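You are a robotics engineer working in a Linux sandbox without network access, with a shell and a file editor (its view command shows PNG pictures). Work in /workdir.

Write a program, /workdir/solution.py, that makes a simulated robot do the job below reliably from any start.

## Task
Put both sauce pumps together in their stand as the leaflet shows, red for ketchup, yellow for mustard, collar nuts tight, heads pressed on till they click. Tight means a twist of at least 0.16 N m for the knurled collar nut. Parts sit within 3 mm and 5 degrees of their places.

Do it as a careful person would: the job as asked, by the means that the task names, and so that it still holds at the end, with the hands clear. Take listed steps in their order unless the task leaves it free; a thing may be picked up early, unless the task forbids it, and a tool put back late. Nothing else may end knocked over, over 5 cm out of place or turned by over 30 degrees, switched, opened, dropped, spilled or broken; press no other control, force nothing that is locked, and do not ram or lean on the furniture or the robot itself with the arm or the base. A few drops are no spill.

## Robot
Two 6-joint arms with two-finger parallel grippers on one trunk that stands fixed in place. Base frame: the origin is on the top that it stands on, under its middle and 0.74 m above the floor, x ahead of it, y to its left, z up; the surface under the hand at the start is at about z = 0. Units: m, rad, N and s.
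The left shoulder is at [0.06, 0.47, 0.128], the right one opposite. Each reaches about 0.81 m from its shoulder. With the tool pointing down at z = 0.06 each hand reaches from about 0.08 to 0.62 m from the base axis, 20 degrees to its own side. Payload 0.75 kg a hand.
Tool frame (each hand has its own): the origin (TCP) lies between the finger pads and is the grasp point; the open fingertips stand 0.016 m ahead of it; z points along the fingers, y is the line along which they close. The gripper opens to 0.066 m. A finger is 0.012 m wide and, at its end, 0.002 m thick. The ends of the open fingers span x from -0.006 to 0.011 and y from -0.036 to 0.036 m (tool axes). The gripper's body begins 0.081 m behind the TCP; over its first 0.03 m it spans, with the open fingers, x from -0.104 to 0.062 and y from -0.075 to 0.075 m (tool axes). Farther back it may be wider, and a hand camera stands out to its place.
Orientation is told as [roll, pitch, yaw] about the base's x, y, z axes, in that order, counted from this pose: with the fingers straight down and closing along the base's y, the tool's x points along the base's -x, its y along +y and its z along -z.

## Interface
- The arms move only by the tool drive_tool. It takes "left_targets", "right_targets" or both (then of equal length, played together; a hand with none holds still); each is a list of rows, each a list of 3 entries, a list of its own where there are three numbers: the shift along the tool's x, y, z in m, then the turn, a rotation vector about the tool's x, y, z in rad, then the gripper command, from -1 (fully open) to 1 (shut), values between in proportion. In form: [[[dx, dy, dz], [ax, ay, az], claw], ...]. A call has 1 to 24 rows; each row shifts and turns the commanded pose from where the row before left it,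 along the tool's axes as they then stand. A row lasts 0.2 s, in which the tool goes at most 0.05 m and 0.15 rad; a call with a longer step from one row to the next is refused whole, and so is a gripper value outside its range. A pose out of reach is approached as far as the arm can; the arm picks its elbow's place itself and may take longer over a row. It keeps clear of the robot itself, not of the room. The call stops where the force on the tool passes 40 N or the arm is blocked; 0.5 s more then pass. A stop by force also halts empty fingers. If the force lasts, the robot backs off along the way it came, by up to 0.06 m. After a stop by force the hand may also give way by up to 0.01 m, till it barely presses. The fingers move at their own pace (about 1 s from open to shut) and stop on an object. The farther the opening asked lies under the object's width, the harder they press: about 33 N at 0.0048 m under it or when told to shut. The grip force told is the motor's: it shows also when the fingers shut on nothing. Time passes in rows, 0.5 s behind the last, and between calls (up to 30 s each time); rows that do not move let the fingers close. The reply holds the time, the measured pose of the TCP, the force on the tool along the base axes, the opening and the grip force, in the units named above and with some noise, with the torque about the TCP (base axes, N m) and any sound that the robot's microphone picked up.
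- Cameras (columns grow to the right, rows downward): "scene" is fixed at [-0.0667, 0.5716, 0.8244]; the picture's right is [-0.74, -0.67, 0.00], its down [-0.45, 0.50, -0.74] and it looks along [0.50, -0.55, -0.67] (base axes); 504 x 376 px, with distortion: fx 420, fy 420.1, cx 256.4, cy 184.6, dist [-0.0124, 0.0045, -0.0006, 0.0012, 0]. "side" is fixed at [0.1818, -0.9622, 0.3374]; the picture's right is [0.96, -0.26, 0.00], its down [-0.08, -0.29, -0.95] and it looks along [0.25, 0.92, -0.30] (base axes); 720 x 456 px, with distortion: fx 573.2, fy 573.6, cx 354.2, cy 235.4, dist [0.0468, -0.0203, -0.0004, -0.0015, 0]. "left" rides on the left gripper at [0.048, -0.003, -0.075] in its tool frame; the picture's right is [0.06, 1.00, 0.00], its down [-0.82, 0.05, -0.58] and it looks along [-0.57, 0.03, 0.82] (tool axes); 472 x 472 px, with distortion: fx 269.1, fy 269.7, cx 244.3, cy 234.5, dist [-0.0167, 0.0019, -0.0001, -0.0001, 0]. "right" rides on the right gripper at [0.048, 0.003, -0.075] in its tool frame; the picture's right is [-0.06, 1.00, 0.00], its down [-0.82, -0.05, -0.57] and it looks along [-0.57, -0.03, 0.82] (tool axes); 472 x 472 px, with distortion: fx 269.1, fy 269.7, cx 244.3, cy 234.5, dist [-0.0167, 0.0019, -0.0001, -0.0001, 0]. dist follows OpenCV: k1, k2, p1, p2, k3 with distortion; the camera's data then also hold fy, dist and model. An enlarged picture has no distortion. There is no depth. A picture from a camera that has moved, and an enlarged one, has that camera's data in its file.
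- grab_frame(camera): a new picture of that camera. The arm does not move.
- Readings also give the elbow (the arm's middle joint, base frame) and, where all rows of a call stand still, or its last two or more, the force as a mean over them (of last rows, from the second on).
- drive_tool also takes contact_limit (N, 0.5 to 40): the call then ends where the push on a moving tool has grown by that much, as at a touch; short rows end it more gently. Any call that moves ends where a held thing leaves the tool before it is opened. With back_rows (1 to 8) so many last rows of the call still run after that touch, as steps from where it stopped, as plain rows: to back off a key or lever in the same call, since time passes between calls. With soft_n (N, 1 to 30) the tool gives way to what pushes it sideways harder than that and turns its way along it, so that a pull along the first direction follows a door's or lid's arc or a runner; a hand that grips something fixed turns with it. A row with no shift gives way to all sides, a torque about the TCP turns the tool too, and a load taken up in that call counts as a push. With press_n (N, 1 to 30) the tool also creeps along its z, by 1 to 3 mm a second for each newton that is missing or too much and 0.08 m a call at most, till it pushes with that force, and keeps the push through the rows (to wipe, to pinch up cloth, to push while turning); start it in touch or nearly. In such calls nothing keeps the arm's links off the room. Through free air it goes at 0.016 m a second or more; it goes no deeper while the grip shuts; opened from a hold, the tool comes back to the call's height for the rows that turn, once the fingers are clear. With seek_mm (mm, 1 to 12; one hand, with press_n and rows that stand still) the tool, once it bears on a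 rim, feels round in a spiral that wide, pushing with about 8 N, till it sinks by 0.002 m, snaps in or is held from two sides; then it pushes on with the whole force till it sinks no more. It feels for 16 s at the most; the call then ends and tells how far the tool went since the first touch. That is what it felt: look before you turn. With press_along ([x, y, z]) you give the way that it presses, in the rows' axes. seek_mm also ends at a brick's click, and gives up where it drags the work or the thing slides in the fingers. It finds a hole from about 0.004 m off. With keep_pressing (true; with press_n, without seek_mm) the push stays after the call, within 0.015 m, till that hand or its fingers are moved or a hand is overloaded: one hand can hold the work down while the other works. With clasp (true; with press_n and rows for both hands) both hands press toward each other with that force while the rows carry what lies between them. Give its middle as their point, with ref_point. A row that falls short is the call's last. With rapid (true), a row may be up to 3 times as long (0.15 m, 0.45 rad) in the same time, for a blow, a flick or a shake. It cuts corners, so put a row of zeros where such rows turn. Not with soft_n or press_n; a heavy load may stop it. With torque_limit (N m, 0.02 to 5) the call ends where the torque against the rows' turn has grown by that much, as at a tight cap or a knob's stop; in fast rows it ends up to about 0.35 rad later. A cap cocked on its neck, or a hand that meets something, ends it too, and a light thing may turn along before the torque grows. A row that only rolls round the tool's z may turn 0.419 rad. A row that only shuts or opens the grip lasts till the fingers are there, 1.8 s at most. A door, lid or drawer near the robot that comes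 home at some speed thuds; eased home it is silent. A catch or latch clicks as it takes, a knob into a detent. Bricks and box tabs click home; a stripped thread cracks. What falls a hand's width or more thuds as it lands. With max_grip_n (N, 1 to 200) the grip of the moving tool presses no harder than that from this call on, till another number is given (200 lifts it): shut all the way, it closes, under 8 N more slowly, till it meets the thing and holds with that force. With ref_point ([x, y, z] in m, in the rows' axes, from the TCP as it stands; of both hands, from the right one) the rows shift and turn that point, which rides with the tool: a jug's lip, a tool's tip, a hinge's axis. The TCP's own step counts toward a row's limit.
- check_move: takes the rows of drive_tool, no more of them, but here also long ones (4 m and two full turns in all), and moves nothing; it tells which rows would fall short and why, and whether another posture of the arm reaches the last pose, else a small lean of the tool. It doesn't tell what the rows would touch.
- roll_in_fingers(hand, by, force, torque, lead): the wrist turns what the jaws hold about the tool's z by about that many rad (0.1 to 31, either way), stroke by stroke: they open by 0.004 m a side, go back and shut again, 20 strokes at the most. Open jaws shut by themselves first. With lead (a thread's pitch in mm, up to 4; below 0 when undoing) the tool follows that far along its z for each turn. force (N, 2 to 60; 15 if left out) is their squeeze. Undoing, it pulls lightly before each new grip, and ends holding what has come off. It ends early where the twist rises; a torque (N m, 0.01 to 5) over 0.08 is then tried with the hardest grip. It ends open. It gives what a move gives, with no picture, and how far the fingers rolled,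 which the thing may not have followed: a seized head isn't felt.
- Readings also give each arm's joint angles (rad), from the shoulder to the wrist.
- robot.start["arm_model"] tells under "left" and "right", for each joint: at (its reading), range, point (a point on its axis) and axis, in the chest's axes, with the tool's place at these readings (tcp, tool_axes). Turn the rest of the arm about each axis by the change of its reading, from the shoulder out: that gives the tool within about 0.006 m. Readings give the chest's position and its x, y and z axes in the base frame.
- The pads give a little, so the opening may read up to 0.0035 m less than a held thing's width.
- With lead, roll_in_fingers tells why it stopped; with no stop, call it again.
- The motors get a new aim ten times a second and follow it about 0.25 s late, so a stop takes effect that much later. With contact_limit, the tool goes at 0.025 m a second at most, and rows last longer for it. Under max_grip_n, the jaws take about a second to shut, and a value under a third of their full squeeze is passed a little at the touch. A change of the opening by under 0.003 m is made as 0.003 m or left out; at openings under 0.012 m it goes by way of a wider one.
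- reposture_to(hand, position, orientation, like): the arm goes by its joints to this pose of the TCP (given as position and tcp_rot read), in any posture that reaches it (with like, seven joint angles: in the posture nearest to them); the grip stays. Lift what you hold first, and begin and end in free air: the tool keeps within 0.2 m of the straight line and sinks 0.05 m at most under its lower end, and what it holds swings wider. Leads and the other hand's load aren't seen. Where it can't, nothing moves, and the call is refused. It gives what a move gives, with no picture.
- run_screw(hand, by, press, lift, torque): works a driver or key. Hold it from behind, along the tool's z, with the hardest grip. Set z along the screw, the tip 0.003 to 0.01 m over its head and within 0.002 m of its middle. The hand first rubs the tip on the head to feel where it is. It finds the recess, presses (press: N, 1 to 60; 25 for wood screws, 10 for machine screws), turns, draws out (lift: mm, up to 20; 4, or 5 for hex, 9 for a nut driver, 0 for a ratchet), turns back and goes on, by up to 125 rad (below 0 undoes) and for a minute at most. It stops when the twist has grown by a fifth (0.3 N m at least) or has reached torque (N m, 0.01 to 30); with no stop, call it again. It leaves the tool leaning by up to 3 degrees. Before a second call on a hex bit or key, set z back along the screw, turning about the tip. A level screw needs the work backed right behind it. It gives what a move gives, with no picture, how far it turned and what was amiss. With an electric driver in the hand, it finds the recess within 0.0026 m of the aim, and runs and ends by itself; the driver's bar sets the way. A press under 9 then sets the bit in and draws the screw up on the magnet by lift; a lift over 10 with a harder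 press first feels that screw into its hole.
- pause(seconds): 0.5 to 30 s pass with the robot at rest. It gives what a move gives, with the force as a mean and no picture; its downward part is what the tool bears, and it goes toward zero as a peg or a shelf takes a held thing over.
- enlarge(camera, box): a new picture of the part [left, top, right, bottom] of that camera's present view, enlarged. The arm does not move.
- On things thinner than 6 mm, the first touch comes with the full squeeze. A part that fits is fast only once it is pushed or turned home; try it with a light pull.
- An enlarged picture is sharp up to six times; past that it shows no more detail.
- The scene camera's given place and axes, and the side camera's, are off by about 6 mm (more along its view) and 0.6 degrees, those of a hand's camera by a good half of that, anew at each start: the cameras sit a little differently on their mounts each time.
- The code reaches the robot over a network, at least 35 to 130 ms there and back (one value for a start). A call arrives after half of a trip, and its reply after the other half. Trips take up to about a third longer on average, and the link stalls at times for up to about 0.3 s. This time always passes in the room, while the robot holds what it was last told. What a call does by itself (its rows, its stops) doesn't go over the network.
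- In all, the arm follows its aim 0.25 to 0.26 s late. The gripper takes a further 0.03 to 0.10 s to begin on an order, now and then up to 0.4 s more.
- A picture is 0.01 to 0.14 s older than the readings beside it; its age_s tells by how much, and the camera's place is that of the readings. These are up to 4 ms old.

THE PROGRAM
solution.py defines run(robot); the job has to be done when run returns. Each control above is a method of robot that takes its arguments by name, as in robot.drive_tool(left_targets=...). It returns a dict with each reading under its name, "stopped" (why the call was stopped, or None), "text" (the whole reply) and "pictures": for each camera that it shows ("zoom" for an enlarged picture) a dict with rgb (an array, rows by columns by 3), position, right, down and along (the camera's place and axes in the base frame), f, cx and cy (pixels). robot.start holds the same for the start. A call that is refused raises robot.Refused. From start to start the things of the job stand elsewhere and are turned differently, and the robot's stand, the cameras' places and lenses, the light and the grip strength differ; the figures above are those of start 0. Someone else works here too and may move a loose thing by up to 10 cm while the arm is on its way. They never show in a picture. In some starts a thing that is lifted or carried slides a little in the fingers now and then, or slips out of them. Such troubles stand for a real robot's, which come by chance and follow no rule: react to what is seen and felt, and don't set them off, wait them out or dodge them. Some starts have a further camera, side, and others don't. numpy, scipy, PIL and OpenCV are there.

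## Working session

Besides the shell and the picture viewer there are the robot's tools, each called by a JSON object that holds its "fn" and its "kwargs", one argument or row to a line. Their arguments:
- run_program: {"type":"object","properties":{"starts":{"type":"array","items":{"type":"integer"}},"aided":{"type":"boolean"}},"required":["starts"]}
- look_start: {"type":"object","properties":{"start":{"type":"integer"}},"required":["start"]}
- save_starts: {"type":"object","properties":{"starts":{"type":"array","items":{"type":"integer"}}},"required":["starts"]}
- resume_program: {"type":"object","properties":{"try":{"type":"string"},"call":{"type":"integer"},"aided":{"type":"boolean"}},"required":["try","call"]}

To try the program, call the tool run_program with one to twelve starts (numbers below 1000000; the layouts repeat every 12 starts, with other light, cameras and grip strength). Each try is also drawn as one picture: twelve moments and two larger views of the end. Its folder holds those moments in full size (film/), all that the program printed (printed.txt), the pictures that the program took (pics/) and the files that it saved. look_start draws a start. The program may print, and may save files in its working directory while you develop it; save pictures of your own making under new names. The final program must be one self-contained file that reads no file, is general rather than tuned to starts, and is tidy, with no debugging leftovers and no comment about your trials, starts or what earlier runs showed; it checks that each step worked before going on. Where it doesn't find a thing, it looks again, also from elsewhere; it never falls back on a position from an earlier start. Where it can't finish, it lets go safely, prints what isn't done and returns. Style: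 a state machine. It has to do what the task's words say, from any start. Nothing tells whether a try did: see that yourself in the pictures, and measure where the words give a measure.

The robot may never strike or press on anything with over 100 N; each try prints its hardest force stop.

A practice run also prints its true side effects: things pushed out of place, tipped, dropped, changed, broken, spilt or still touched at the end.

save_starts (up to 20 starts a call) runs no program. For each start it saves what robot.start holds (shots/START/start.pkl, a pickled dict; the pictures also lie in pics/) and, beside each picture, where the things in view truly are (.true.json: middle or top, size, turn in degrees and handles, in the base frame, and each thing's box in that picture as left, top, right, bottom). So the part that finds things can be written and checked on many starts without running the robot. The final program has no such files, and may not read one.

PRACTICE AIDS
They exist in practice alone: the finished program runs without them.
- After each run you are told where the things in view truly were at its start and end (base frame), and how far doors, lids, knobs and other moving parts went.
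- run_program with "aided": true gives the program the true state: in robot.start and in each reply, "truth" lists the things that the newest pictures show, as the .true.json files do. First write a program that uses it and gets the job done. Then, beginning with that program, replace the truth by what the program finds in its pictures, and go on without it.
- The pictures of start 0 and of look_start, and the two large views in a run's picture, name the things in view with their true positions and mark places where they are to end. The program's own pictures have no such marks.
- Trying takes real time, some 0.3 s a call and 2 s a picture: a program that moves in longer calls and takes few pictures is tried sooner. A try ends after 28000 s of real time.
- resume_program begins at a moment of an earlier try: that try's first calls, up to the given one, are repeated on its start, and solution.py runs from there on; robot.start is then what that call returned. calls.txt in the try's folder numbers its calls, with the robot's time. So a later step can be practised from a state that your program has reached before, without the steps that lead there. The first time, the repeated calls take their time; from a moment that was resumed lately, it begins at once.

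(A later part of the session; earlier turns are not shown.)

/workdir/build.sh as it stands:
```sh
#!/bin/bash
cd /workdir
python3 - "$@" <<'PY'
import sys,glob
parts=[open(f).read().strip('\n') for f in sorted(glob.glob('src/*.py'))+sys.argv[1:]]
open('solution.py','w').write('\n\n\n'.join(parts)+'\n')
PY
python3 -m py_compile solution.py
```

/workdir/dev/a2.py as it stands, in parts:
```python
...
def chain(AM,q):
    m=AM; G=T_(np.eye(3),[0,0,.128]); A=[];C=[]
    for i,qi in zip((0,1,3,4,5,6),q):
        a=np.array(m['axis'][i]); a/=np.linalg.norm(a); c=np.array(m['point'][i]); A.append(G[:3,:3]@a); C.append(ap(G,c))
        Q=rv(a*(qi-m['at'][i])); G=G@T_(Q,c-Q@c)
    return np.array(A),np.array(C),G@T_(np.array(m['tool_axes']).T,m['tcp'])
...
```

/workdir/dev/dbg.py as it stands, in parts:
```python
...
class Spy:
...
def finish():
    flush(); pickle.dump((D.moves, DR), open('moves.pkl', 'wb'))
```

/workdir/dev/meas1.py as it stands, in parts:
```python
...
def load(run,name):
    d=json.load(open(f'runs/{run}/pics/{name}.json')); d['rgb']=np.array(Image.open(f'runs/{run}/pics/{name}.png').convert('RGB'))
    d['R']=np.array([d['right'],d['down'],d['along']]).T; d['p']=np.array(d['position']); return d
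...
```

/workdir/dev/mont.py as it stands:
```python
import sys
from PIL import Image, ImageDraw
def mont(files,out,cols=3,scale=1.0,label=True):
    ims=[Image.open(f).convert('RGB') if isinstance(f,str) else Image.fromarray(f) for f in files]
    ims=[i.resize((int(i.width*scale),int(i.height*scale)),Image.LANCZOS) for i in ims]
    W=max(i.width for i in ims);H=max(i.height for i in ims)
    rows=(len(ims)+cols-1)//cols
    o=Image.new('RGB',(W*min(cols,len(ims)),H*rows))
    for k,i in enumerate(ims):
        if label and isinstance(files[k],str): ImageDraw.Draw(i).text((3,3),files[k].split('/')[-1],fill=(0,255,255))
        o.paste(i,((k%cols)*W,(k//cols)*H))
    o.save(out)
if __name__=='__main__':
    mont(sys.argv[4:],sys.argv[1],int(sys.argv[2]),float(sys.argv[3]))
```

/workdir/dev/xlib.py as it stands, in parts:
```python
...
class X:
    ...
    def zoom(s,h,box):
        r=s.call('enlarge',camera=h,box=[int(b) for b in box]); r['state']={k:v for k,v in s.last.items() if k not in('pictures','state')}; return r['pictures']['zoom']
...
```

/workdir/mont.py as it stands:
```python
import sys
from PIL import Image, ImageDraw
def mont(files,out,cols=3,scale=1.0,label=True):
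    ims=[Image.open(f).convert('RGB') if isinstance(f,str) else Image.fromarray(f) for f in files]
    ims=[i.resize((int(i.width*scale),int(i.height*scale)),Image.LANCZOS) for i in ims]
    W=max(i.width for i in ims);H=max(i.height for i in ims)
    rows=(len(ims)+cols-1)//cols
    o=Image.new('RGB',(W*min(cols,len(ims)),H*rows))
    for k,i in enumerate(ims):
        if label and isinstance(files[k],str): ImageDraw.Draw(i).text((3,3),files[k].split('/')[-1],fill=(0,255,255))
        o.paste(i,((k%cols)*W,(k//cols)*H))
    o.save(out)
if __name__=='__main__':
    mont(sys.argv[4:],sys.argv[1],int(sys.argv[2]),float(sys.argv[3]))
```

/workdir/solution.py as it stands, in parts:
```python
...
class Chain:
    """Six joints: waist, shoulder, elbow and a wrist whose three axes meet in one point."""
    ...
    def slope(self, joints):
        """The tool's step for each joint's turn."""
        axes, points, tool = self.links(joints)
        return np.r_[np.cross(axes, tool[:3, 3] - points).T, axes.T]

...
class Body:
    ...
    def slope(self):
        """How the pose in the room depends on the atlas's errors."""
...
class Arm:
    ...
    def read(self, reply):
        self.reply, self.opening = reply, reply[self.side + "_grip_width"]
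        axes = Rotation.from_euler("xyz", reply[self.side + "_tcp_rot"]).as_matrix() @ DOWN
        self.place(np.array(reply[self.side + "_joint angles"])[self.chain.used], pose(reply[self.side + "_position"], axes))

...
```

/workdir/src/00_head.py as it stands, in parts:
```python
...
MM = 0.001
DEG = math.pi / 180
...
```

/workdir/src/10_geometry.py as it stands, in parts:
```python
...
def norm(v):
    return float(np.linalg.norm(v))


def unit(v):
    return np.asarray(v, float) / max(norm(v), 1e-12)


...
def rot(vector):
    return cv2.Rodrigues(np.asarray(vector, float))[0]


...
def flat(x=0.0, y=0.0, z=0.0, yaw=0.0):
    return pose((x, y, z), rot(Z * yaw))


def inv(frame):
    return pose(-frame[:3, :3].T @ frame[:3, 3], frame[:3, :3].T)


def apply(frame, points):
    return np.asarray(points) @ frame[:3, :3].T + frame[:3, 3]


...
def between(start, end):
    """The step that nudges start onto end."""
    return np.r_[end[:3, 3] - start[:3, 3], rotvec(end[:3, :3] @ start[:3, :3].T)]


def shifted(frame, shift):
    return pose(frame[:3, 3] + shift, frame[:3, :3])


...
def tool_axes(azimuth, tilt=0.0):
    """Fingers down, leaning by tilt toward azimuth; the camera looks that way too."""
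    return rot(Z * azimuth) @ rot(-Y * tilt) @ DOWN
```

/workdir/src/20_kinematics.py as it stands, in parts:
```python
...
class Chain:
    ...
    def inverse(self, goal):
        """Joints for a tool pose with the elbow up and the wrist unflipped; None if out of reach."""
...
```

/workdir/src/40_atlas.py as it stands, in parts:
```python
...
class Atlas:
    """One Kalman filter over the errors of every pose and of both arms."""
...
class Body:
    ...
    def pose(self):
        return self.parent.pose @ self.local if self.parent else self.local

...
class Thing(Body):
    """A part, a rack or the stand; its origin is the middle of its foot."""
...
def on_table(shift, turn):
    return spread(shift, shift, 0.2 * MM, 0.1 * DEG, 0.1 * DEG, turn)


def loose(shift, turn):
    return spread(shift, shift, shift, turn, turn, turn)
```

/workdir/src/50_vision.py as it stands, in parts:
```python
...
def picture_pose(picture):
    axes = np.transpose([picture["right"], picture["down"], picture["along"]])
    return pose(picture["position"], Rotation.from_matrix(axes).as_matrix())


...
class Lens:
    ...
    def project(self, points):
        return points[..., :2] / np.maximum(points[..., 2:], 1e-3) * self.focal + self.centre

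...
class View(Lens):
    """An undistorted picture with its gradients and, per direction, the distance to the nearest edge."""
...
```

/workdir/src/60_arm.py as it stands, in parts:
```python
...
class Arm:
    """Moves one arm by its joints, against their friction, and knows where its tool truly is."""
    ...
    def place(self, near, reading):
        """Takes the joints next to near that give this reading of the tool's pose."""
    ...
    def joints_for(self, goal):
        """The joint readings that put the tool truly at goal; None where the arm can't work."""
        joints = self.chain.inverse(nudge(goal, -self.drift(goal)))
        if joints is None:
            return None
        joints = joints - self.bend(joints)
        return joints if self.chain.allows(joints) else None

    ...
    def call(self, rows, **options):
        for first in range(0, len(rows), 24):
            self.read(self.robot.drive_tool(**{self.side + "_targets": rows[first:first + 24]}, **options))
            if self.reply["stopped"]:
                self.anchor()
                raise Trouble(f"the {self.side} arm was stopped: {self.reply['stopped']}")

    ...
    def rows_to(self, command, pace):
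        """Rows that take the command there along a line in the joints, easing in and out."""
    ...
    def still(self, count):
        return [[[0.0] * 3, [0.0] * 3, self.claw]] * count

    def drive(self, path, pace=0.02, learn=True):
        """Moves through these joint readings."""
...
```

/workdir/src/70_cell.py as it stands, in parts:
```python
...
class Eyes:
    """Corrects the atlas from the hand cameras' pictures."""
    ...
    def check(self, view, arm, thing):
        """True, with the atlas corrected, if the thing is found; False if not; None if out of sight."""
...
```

```bash
cd /workdir && cat > dev/a4.py <<'E'
import pickle,numpy as np,sys,re
exec(open('solution.py').read().split('# ---- development')[0])
np.set_printoptions(precision=2,suppress=True,linewidth=200)
st=pickle.load(open('shots/0/start.pkl','rb'))
ch=Chain(st['arm_model']['right'],np.array(st['chest position']))
M,DR=pickle.load(open('runs/009_start0/moves.pkl','rb'))
L=[l for l in open('runs/009_start0/log.txt') if ' cmd ' in l and not l.startswith('pic')]
for (c,k,a,r),l in zip(M,L):
    q=np.array(r['right_joint angles'])[ch.used]; F=np.r_[r.get('right_mean force',r['right_force']),r['right_moment']]
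    v=[np.array(x.split(),float) for x in re.findall(r'\[([^\]]*)\]',l)[:2]]
    print(l[:5],'cmd-q',np.round(v[0]-v[1]),'tau',-ch.slope(q).T@F,np.round(q*1e3).astype(int))
E
python3 dev/a4.py
```

```text
start cmd-q [ -3.   4. -10.   8.  -8.  -7.] tau [-0.12 -0.78 -2.69 -0.09 -1.83  0.02] [ 806  309 1354   -3 1487  463]
still cmd-q [ -3.   4. -10.   8.  -8.  -7.] tau [ 0.07 -0.56 -2.42  0.01 -1.74  0.  ] [ 806  309 1354   -3 1487  463]
still cmd-q [-3.  4. -9.  8. -8. -7.] tau [ 0.05 -0.73 -2.61 -0.06 -1.82  0.01] [ 806  309 1354   -3 1487  463]
still cmd-q [-3.  4. -9.  8. -8. -7.] tau [-0.04 -0.66 -2.57 -0.07 -1.83  0.03] [ 806  309 1354   -3 1487  463]
still cmd-q [-3.  4. -9.  8. -8. -7.] tau [ 0.04 -0.49 -2.48 -0.06 -1.86  0.  ] [ 806  309 1354   -3 1487  463]
pause cmd-q [-3.  4. -9.  8. -8. -7.] tau [ 0.07 -0.62 -2.51 -0.03 -1.81  0.03] [ 806  309 1354   -3 1487  463]
pause cmd-q [-3.  4. -9.  8. -8. -7.] tau [ 0.07 -0.66 -2.52 -0.02 -1.79  0.02] [ 806  309 1354   -3 1487  463]
j0    cmd-q [-3.  3. -7.  8. -9. -6.] tau [ 0.08 -0.61 -2.58 -0.04 -1.84 -0.02] [ 808  309 1354   -3 1485  461]
j0    cmd-q [-3.  1. -7.  8. -7. -6.] tau [ 0.14 -0.65 -2.46  0.01 -1.71 -0.01] [ 810  311 1353   -3 1484  461]
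j0    cmd-q [-2.  0. -5.  8. -5. -4.] tau [ 0.01 -0.5  -2.21 -0.04 -1.55  0.  ] [ 812  312 1351   -3 1484  461]
j0    cmd-q [-3.  0. -5.  8. -5. -7.] tau [-0.12 -0.54 -2.32 -0.1  -1.61 -0.03] [ 815  312 1351   -3 1484  461]
j0    cmd-q [-1.  0. -5.  8. -5. -7.] tau [ 0.13 -0.63 -2.44  0.03 -1.65 -0.01] [ 815  312 1351   -3 1484  461]
j0    cmd-q [-2.  1. -5.  8. -6. -6.] tau [ 0.01 -0.63 -2.45 -0.09 -1.44 -0.02] [ 819  312 1349   -3 1485  463]
j0    cmd-q [-2. -4.  1.  8. -8. -6.] tau [ 0.2  -0.89 -2.71 -0.02 -1.53  0.01] [ 820  318 1342   -3 1487  463]
j0    cmd-q [-3. -4.  2.  8. -9. -8.] tau [ 0.16 -0.73 -2.63 -0.01 -1.54 -0.02] [ 822  318 1342   -3 1487  463]
j4    cmd-q [-3. -4.  2.  8. -6. -8.] tau [-0.03 -0.36 -1.33 -0.07 -0.78  0.03] [ 822  318 1342   -3 1487  463]
j4    cmd-q [-3. -4.  2.  8. -3. -8.] tau [-0.01  0.37  0.5  -0.08  0.08 -0.02] [ 822  318 1342   -3 1487  463]
j4    cmd-q [-3. -4.  2.  8.  0. -8.] tau [-0.01  0.63  0.95 -0.07  0.3   0.  ] [ 822  318 1342   -3 1487  463]
j4    cmd-q [-3. -4.  3.  8. -0. -7.] tau [ 0.04  0.06 -0.46 -0.   -0.24  0.03] [ 822  318 1342   -3 1491  463]
j4    cmd-q [-3. -4.  2.  8.  3. -7.] tau [-0.01  0.33  0.46 -0.07  0.28  0.03] [ 822  318 1342   -3 1491  463]
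j4    cmd-q [-3. -5.  4.  8.  0. -8.] tau [-0.02  0.4   0.92 -0.03  0.67  0.03] [ 822  318 1342   -3 1496  463]
j4    cmd-q [-2. -5.  3.  8.  4. -7.] tau [0.09 0.18 0.21 0.02 0.21 0.01] [ 822  318 1342   -3 1496  463]
j4    cmd-q [-2. -6.  4.  8. -0. -6.] tau [ 0.07 -0.21 -0.82  0.02 -0.4  -0.  ] [ 822  318 1342   -3 1501  463]
j2    cmd-q [-2. -6.  1.  8. -0. -6.] tau [-0.05 -0.19 -0.71 -0.02 -0.3   0.02] [ 822  318 1342   -3 1501  463]
j2    cmd-q [-2. -6. -2.  7. -2. -6.] tau [ 0.14 -0.64 -2.03  0.03 -1.13 -0.  ] [ 822  318 1342   -3 1503  463]
j2    cmd-q [-3. -6. -2.  9. -4. -8.] tau [-0.04 -0.41 -1.13 -0.08 -0.83  0.  ] [ 822  318 1339   -3 1506  463]
j2    cmd-q [-3. -5. -4.  8. -3. -8.] tau [ 0.13 -0.81 -2.16  0.02 -1.24  0.02] [ 822  318 1337   -3 1506  463]
j2    cmd-q [-3. -4. -4.  8. -3. -7.] tau [ 0.17 -0.83 -2.59  0.02 -1.46  0.02] [ 822  318 1332   -3 1508  463]
j2    cmd-q [-2. -4. -6.  9. -3. -6.] tau [-0.01 -0.32 -0.92 -0.07 -0.75  0.01] [ 822  318 1332   -5 1506  463]
j2    cmd-q [-3. -6. -2.  9. -6. -8.] tau [ 0.08 -0.85 -2.37 -0.04 -1.32 -0.  ] [ 822  318 1328   -5 1506  463]
j2    cmd-q [-3. -5.  2.  9. -9. -8.] tau [-0.04 -0.83 -2.59 -0.06 -1.5   0.01] [ 822  318 1319   -5 1511  461]
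j2    cmd-q [-3. -5. -1.  9. -8. -8.] tau [-0.02 -0.69 -2.04 -0.11 -1.32 -0.01] [ 822  318 1319   -5 1510  461]
j2    cmd-q [-3. -5. -2.  9. -6. -8.] tau [ 0.01 -0.79 -2.41 -0.1  -1.41 -0.02] [ 822  318 1316   -5 1510  461]
rep   cmd-q [-3. -4. -4.  5.  2. -6.] tau [-0.17  0.95  1.14 -0.05  0.23 -0.02] [ 822  318 1318   -2 1501  463]
rep   cmd-q [-3. -5. -5.  6.  3. -7.] tau [ 0.23  1.17  1.36  0.17  0.32 -0.03] [ 822  318 1321   -2 1499  463]
rep   cmd-q [ -2.  -6. -22.   5.  11.  -7.] tau [ 0.03 -0.83 -2.17  0.09 -1.17  0.02] [ 822  318 1306   -2 1525  461]
rep   cmd-q [-2. -6.  4.  1. -6. -4.] tau [ 0.34  1.31  1.11  0.2   0.04 -0.  ] [ 822  318 1312    2 1508  461]
rep   cmd-q [-2. -4. -0.  1. -4. -6.] tau [ 0.01  0.9   0.84  0.05  0.06 -0.02] [ 822  319 1346    2 1473  461]
rep   cmd-q [ -2.  -7. -18.   3.   6.  -4.] tau [-0.57 -0.55 -1.99 -0.18 -1.11  0.01] [ 822  319 1333    2 1496  461]
```

```bash
cd /workdir && cat > dev/t3.py <<'E'
def run(robot):
    robot = Spy(robot)
    try: go(robot)
    finally: finish()
PT = np.array([0, 0, .06])
def err(arm, goal): return apply(goal, PT) - apply(arm.pose, PT), between(arm.pose, goal)[3:]
def cart(arm, goal, gain=1., floor=0.):
    e, w = err(arm, goal)
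    if norm(w) < .006: w = w * 0
    e = e * gain
    if norm(e) < floor: e = unit(e) * floor
    step = np.r_[e - np.cross(w, arm.pose[:3, :3] @ PT), w]
    c = arm.command + np.linalg.solve(arm.chain.slope(arm.joints), step)
    arm.call(arm.rows_to(c, .02) + arm.still(1))
def A(arm, goal, i): arm.drive([arm.joints_for(goal)])
def B(arm, goal, i): cart(arm, goal)
def C(arm, goal, i): A(arm, goal, i) if i == 0 else cart(arm, goal)
def E(arm, goal, i): cart(arm, goal, 1., .001)
def Dn(arm, goal, i):
    e, w = err(arm, goal); step = np.r_[e - np.cross(w, arm.pose[:3, :3] @ PT), w]
    c = arm.command + np.linalg.solve(arm.chain.slope(arm.joints), step * (1 if i == 0 else .7))
    up = c + np.linalg.solve(arm.chain.slope(arm.joints), np.r_[0, .004, .02, 0, 0, 0])
    arm.call(arm.rows_to(up, .02) + arm.rows_to(c, .01) + arm.still(1))
def go(robot):
    atlas = Atlas(); arm = Arm(robot, atlas, 'right'); rnd = np.random.default_rng(1)
    base = pose((.37, -.15, .17), tool_axes(20 * DEG, 0))
    for name, f in (('A', A), ('B', B), ('C', C), ('E', E), ('D', Dn)):
        R = []
        for k in range(8):
            arm.drive([arm.joints_for(shifted(base, Z * .04))], pace=.04); arm.drive([arm.joints_for(base)])
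            goal = shifted(base, rnd.normal(0, .002, 3) - Z * .003); r = []
            for i in range(7):
                f(arm, goal, i); e, w = err(arm, goal); r.append((norm(e[:2]) * 1e3, abs(e[2]) * 1e3, norm(w) * 1e3))
            R.append(r)
        R = np.array(R); np.set_printoptions(precision=2)
        print(name, 'xy', np.sqrt((R[..., 0] ** 2).mean(0)), 'z', np.sqrt((R[..., 1] ** 2).mean(0)), 'w', R[..., 2].mean(0), 'best', np.sort(R[..., 0].min(1)))
    arm.drive([arm.joints_for(shifted(base, Z * .04))], pace=.04); arm.drive([arm.joints_for(shifted(base, Z * .02))])
    for size in (.002, .005):
        p = []
        for i in range(10):
            b = arm.pose.copy(); c = arm.command + np.linalg.solve(arm.chain.slope(arm.joints), np.r_[0, 0, -size, 0, 0, 0]); arm.call(arm.rows_to(c, .02) + arm.still(1)); p.append(apply(arm.pose, PT) - apply(b, PT))
        print(size, np.array(p).T * 1e3)
E
./build.sh dev/dbg.py dev/t3.py
```

```text
(no output)
```

{"fn": "run_program", "kwargs": {
  "starts": [3],
  "aided": true
}}

```text
start 3: the program ran to its end; ended at 477 s after 382 calls; force stops 0; side effects: sp leaflet is still touched; picture: runs/010_start3/film.png
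truly, at the start (base frame, m): pump stand middle [0.163, -0.008, 0.021], turned -68.0 degrees; sauce jar middle [0.12, 0.179, 0.04], turned -97.0 degrees; jar lid middle [-0.083, 0.132, 0.014], turned -108.0 degrees; pump barrel middle [0.218, 0.309, 0.057], turned -84.0 degrees; valve ball middle [0.232, 0.169, 0.022], turned -84.0 degrees; pump spring middle [0.223, 0.259, 0.033], turned -84.0 degrees; red piston middle [0.227, 0.213, 0.049], turned -84.0 degrees; sauce jar middle [0.125, -0.217, 0.04], turned -96.0 degrees; jar lid middle [-0.005, -0.213, 0.014], turned -113.0 degrees; pump barrel middle [0.241, -0.342, 0.057], turned -84.0 degrees; valve ball middle [0.226, -0.203, 0.022], turned -84.0 degrees; pump spring middle [0.236, -0.293, 0.033], turned -84.0 degrees; yellow piston middle [0.231, -0.247, 0.049], turned -84.0 degrees; knurled collar nut middle [0.12, 0.279, 0.013], turned -66.0 degrees; red pump head middle [-0.051, 0.258, 0.012], turned -58.0 degrees; knurled collar nut middle [0.153, -0.336, 0.013], turned -74.0 degrees
truly, at the end (base frame, m): pump stand middle [0.163, -0.008, 0.021], turned -68.0 degrees; sauce jar middle [0.12, 0.179, 0.04], turned -97.0 degrees; jar lid middle [-0.083, 0.132, 0.014], turned -108.0 degrees; pump barrel middle [0.218, 0.309, 0.057], turned -84.0 degrees; valve ball middle [0.232, 0.169, 0.022], turned -84.0 degrees; pump spring middle [0.223, 0.259, 0.033], turned -84.0 degrees; red piston middle [0.227, 0.213, 0.049], turned -84.0 degrees; sauce jar middle [0.125, -0.217, 0.04], turned -96.0 degrees; jar lid middle [-0.005, -0.213, 0.014], turned -113.0 degrees; pump barrel middle [0.241, -0.342, 0.057], turned -84.0 degrees; valve ball middle [0.226, -0.203, 0.022], turned -84.0 degrees; pump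 spring middle [0.236, -0.293, 0.033], turned -84.0 degrees; yellow piston middle [0.231, -0.247, 0.049], turned -84.0 degrees; knurled collar nut middle [0.12, 0.279, 0.013], turned -66.0 degrees; red pump head middle [-0.051, 0.258, 0.012], turned -58.0 degrees; knurled collar nut middle [0.153, -0.336, 0.013], turned -74.0 degrees
A xy [6.41 4.07 5.18 5.79 3.65 5.25 4.22] z [3.94 3.69 2.53 2.24 3.31 2.39 2.97] w [18.3  16.43 11.53 12.38 13.08 13.47  9.82] best [0.1  0.22 0.42 0.42 0.7  1.23 2.41 8.03]
B xy [2.36 1.34 1.4  1.85 1.87 1.1  0.84] z [2.5  2.79 2.52 1.7  1.12 1.24 1.12] w [8.57 6.56 7.19 7.43 5.17 4.66 3.49] best [0.03 0.12 0.27 0.27 0.49 0.54 0.55 0.56]
C xy [1.76 1.01 1.08 0.93 1.22 1.08 1.09] z [1.42 1.51 1.54 1.47 1.47 1.61 1.58] w [6.26 3.75 3.82 5.72 6.1  4.03 4.88] best [0.17 0.27 0.34 0.39 0.48 0.56 0.67 0.7 ]
E xy [1.82 1.   1.25 1.27 1.3  1.13 1.16] z [1.57 1.65 1.43 1.18 0.85 0.7  0.7 ] w [4.65 6.22 6.63 5.45 6.78 4.88 6.48] best [0.14 0.18 0.23 0.27 0.68 0.85 1.05 1.1 ]
D xy [2.45 1.22 0.92 1.   0.66 0.93 0.83] z [2.3  1.87 2.09 1.77 2.41 1.15 1.9 ] w [5.53 5.91 6.69 4.69 4.87 5.24 5.22] best [0.02 0.16 0.19 0.21 0.43 0.45 0.6  0.65]
0.002 [[-0.5  -0.2  -0.3   0.24  0.59 -0.11 -0.08 -0.93  0.11 -0.1 ]
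 [-0.4  -0.4  -0.2   0.48  0.4   0.61  0.14 -0.67  0.04 -0.2 ]
 [-2.3  -2.1  -1.8  -1.   -1.2  -1.2  -0.3  -3.4  -2.9  -1.6 ]]
0.005 [[-0.2   0.33  0.27  2.3   0.63 -0.35  0.39  0.29  0.01 -0.13]
 [-0.1   0.67  0.05  1.62  1.4   1.04  0.82  2.04  1.65  1.75]
 [-3.3  -3.3  -4.8  -1.08 -0.88  0.12 -0.27 -0.25 -0.27  0.06]]
```

```bash
cd /workdir
cat > dev/a5.py <<'E'
import pickle,numpy as np,sys
np.set_printoptions(precision=1,suppress=True,linewidth=200)
for run in sys.argv[1:]:
  M,DR=pickle.load(open(run+'/moves.pkl','rb'))
  for side in ('right','left'):
    D=[d for d in DR if d[1]==side]
    if not D: continue
    for j in range(6):
        A=[];y=[]
        for c,s,b,path,cmd,q,l,ld in D:
            last=b if len(path)==1 else path[-2]
            dq=q[j]-last[j]
            if abs(dq)>.008: w=np.sign(dq); A.append([1,ld[j],-w,-w*abs(ld[j])]); y.append((q[j]-cmd[j])*1e3)
        if len(y)<6: continue
        A=np.array(A);y=np.array(y); x=np.linalg.solve(A.T@A+np.eye(4)*.05,A.T@y)
        print(side,j,len(y),'centre,by load,half,by load',x,'rms %.1f'%np.std(y-A@x),'load',A[:,1].min().round(1),A[:,1].max().round(1))
E
python3 dev/a5.py runs/008_start0; grep " l drive" runs/008_start0/log.txt | awk 'NR%8==1' | cut -c1-150
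```

```text
right 0 20 centre,by load,half,by load [0.5 0.  1.1 0. ] rms 3.7 load 0.0 0.0
right 1 31 centre,by load,half,by load [-5.6  3.3  3.1  1.4] rms 3.2 load 1.6 6.9
right 2 40 centre,by load,half,by load [-19.    4.3  -0.9   1.9] rms 5.2 load 3.5 3.9
right 3 24 centre,by load,half,by load [-6.  15.6  1.2 -2.6] rms 4.0 load -0.1 0.0
right 4 42 centre,by load,half,by load [ 4.3  4.5  1.3 -1. ] rms 3.7 load -0.0 0.3
right 5 30 centre,by load,half,by load [ 0.2 -0.   0.5 -0. ] rms 4.0 load -0.0 0.0
left 0 12 centre,by load,half,by load [0.6 0.  1.8 0. ] rms 2.7 load 0.0 0.0
left 1 27 centre,by load,half,by load [-11.7   3.8   4.    1.3] rms 2.7 load 1.9 7.4
left 2 46 centre,by load,half,by load [-24.9   6.7   0.6   1.1] rms 4.9 load 3.5 3.9
left 3 23 centre,by load,half,by load [-9.9 -3.2  2.9  0.9] rms 8.5 load -0.0 0.0
left 4 39 centre,by load,half,by load [ 2.4 -3.3  1.1 -2.4] rms 3.6 load -0.1 0.3
left 5 26 centre,by load,half,by load [3.9 0.  0.3 0. ] rms 4.5 load -0.0 0.0
    c159 l drive [ 831  352 -514    2  148  135] miss [  2  15 -14  -8   8   5] lag [  0   5  -5 -12   3   1] xyz [ 2.  -1.4 -2.3]
    c168 l drive [-1  0 -3  0  7  0] miss [ 1  0  2  0 -7  0] lag [  9   0   8 -14  -8   4] xyz [ 0.3 -1.1 -0.5]
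    c176 l drive [-1 -1  2  2 -1 -3] miss [-1 -7  3  6 -1  1] lag [  6  27  -8 -11   4   9] xyz [-1.4  0.4  2.4]
    c184 l drive [ 1  4 -4  3  1  0] miss [-1 -4 -1  6 -1  5] lag [  6   1   0 -11   4   7] xyz [-0.8 -0.3  1.9]
    c193 l drive [ 1  3 -7  1 -1 -1] miss [ 0 -3  5 -1 -2 -3] lag [  1  -3  15 -16  -2   7] xyz [-0.3  0.7 -0.2]
    c201 l drive [ 2  7 -8  1  5  4] miss [ 1  3 -1  1  1  1] lag [  1  -1   8 -14  -4  -2] xyz [-0.2 -0.7 -0.9]
    c209 l drive [0 3 3 1 1 2] miss [ 0  0  4 -1  2 -1] lag [  2   1  -5 -15  -2  -1] xyz [-0.3  1.  -1.2]
    c218 l drive [-3  2 -8 -1  3 -2] miss [  1  -1 -13   0  -1   0] lag [ 4 -3  4 -6 -1  6] xyz [ 1.2 -1.2  4. ]
    c226 l drive [-2  4  2 -2  1 -1] miss [ 2  2 -1 -2  1  0] lag [ 6  0 -7 -7  4  5] xyz [ 0.1 -0.4 -0.5]
    c234 l drive [ 0 -6  6  0  1  1] miss [ 2  4 -3  0  8  1] lag [  0  27 -12  -6   4  -2] xyz [-1.  -0.3 -0.6]
    c243 l drive [-3  1  4  1 -2  1] miss [ 2  3 -2  7  4  0] lag [  4   3  -6 -17   6   2] xyz [-1.8 -0.9 -1.1]
    c251 l drive [ 0 -6  6 -1 -5  1] miss [  0 -11   8   0  -5   2] lag [  2  31  -4 -13   1   5] xyz [-0.5  1.4  2.8]
    c259 l drive [ 2 -2 -2 -2 -4  2] miss [ -1   1 -10  -7   3   2] lag [ -3  31   8 -17   3   3] xyz [ 2.2 -0.2  3.3]
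    c267 l drive [ 0 -2  4 -1 -3  6] miss [ 1 -1  1 -1  2  0] lag [  3  31  -5 -17   5   3] xyz [-0.7  0.2  0.1]
    c277 l drive [ 3 -1  4 -2 -2 -7] miss [-4  1 -1  2 -4 -8] lag [-8  3 -6 11  1  0] xyz [ 1.   0.6 -0. ]
    c285 l drive [-1 -1 -2  0  0  0] miss [ 1 -2  1  3 -2  1] lag [-1  6  7  5  0  2] xyz [ 0.2 -0.8  0.2]
    c293 l drive [-1  0  3  0 -3 -1] miss [ 2  3  0 -1  0 -7] lag [-3 -7 -3  5 -1 -2] xyz [ 0.4 -0.  -0.5]
    c301 l drive [ 0  0  0 -1  2  2] miss [-1 -2  2  0  2  5] lag [ -2   2   0   3 -10   0] xyz [-0.8  0.1 -0.3]
```

```bash
cd /workdir && python3 mont.py v/a.png 3 0.72 runs/008_start0/ov/00{1,2,4,5,8,9}.jpg
```

```text
(no output)
```

View /workdir/v/a.png

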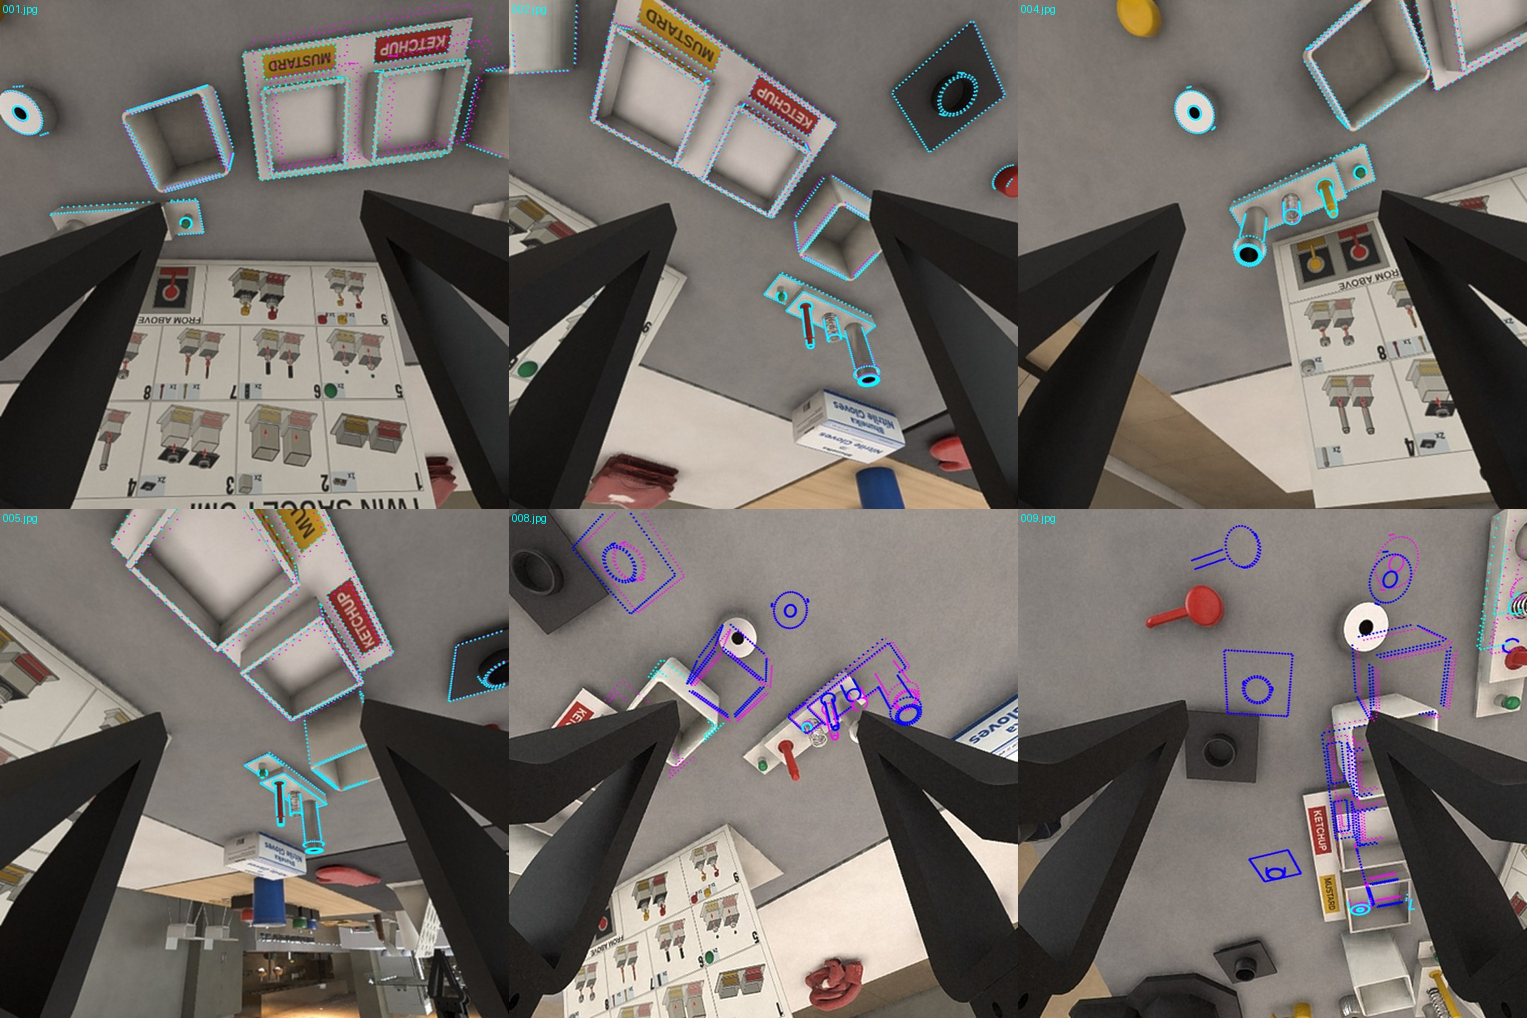

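```bash
cd /workdir && cat > dev/off.py <<'E'
import glob,json,pickle,sys,os,time
sys.path.insert(0,'/workdir')
exec('\n\n'.join(open(f).read() for f in sorted(glob.glob('/workdir/src/*.py'))))
from PIL import Image
from mont import mont
np.set_printoptions(precision=1,suppress=True,linewidth=200)
U6 = np.r_[[1000] * 3, [1 / DEG] * 3]
def load(f):
    d=json.load(open(f[:-4]+'.json')); d['rgb']=np.array(Image.open(f).convert('RGB')); return d
class Fake:
    def __init__(s,n): s.start=pickle.load(open(f'/workdir/shots/{n}/start.pkl','rb'))
def show(arm,pic):
    reading=picture_pose(pic)@inv(arm.mount); arm.place(arm.chain.inverse(reading),reading); return View(pic)
def scene0(atlas):
    things=[]
    def add(kind, name, parent, local, cov): things.append(Thing(atlas, kind, name, parent, local, cov)); return things[-1]
    r = math.radians; c = on_table(1 * MM, 1 * DEG)
    add('stand', 'stand', None, flat(.375, -.144, 0, r(-85)), c)
    add('jar', 'jar L', None, flat(.378, .032, 0, r(-84)), c); add('jar', 'jar R', None, flat(.391, -.323, 0, r(-77)), c)
    add('lid', 'lid L', None, flat(.213, .03, 0, r(-100)), c); add('lid', 'lid R', None, flat(.191, -.341, 0, r(-76)), c)
    add('nut', 'nut L', None, flat(.366, .139), c); add('nut', 'nut R', None, flat(.365, -.489), c)
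    add('head', 'head L', None, flat(.2, .165, 0, r(-80)) @ flat(0, .0215), c)
    for n, f in (('L', flat(.508, .196, 0, r(-85))), ('R', flat(.502, -.486, 0, r(91)))):
        rack = add('rack', 'rack ' + n, None, f @ flat(.066), c)
        for k, x, z in (('barrel', -66, 5), ('spring', -16, 5), ('piston', 30, 5), ('ball', 74, 15)): add(k, k + ' ' + n, rack, flat(x * MM, 0, z * MM), loose(.5 * MM, 1 * DEG))
    return things
E
cat > dev/a6.py <<'E'
from off import *
atlas=Atlas(); arm=Arm(Fake(0),atlas,'right'); things=scene0(atlas); eyes=Eyes(atlas,things)
V=[]
for f in sorted(glob.glob('runs/008_start0/pics/*zoom.png'))[:6]:
    v=show(arm,load(f))
    for t in things: eyes.check(v,arm,t)
    V.append((v,arm.camera.pose.copy()))
# plane search: photo-consistency between views 0 and 3, 1
def rect(v,cam,fr,xs,ys):
    P=np.stack(np.meshgrid(xs,ys),-1); P=np.concatenate([P,0*P[...,:1]],-1); uv=v.project(apply(inv(cam)@fr,P)).astype(np.float32)
    return cv2.remap(v.rgb,uv,None,cv2.INTER_LINEAR)
def frame(p): return flat(p[0],-.25,0,p[1]-math.pi/2)@pose(axes=rot(X*p[2]))
xs=np.arange(-.25,.2,.002); ys=np.arange(.33,-.02,-.002)
def cost(p):
    a,b=(rect(*V[i],frame(p),xs,ys).mean(2) for i in (0,3)); m=cv2.erode(((a>50)&(b>50)).astype(np.uint8),np.ones((5,5)))>0
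    a,b=(x-cv2.GaussianBlur(x,(0,0),4) for x in (a,b)); return -(a*b)[m].sum()/np.sqrt((a*a)[m].sum()*(b*b)[m].sum()+1)*min(1,m.sum()/1500)
from scipy.optimize import minimize
best=min(((cost(p),p) for p in itertools.product(np.arange(.53,.6,.005),np.radians(np.arange(-16,17,4)),np.radians(np.arange(50,72,3)))))
o=minimize(cost,best[1],method='Nelder-Mead'); print(o.fun,o.x[0],np.degrees(o.x[1:]))
xs=np.arange(-.25,.2,.0005); ys=np.arange(.33,-.02,-.0005)
ims=[rect(*V[i],frame(o.x),xs,ys).astype(np.uint8) for i in (0,3,1)]
mont([ims[0],np.maximum(ims[1],ims[2])],'v/a.png',2,.85)
pickle.dump((V,o.x),open('dev/leaf.pkl','wb'))
E
python3 dev/a6.py
```

```text
-0.7426661849021912 0.5685927791466961 [-4.2 59.7]
```

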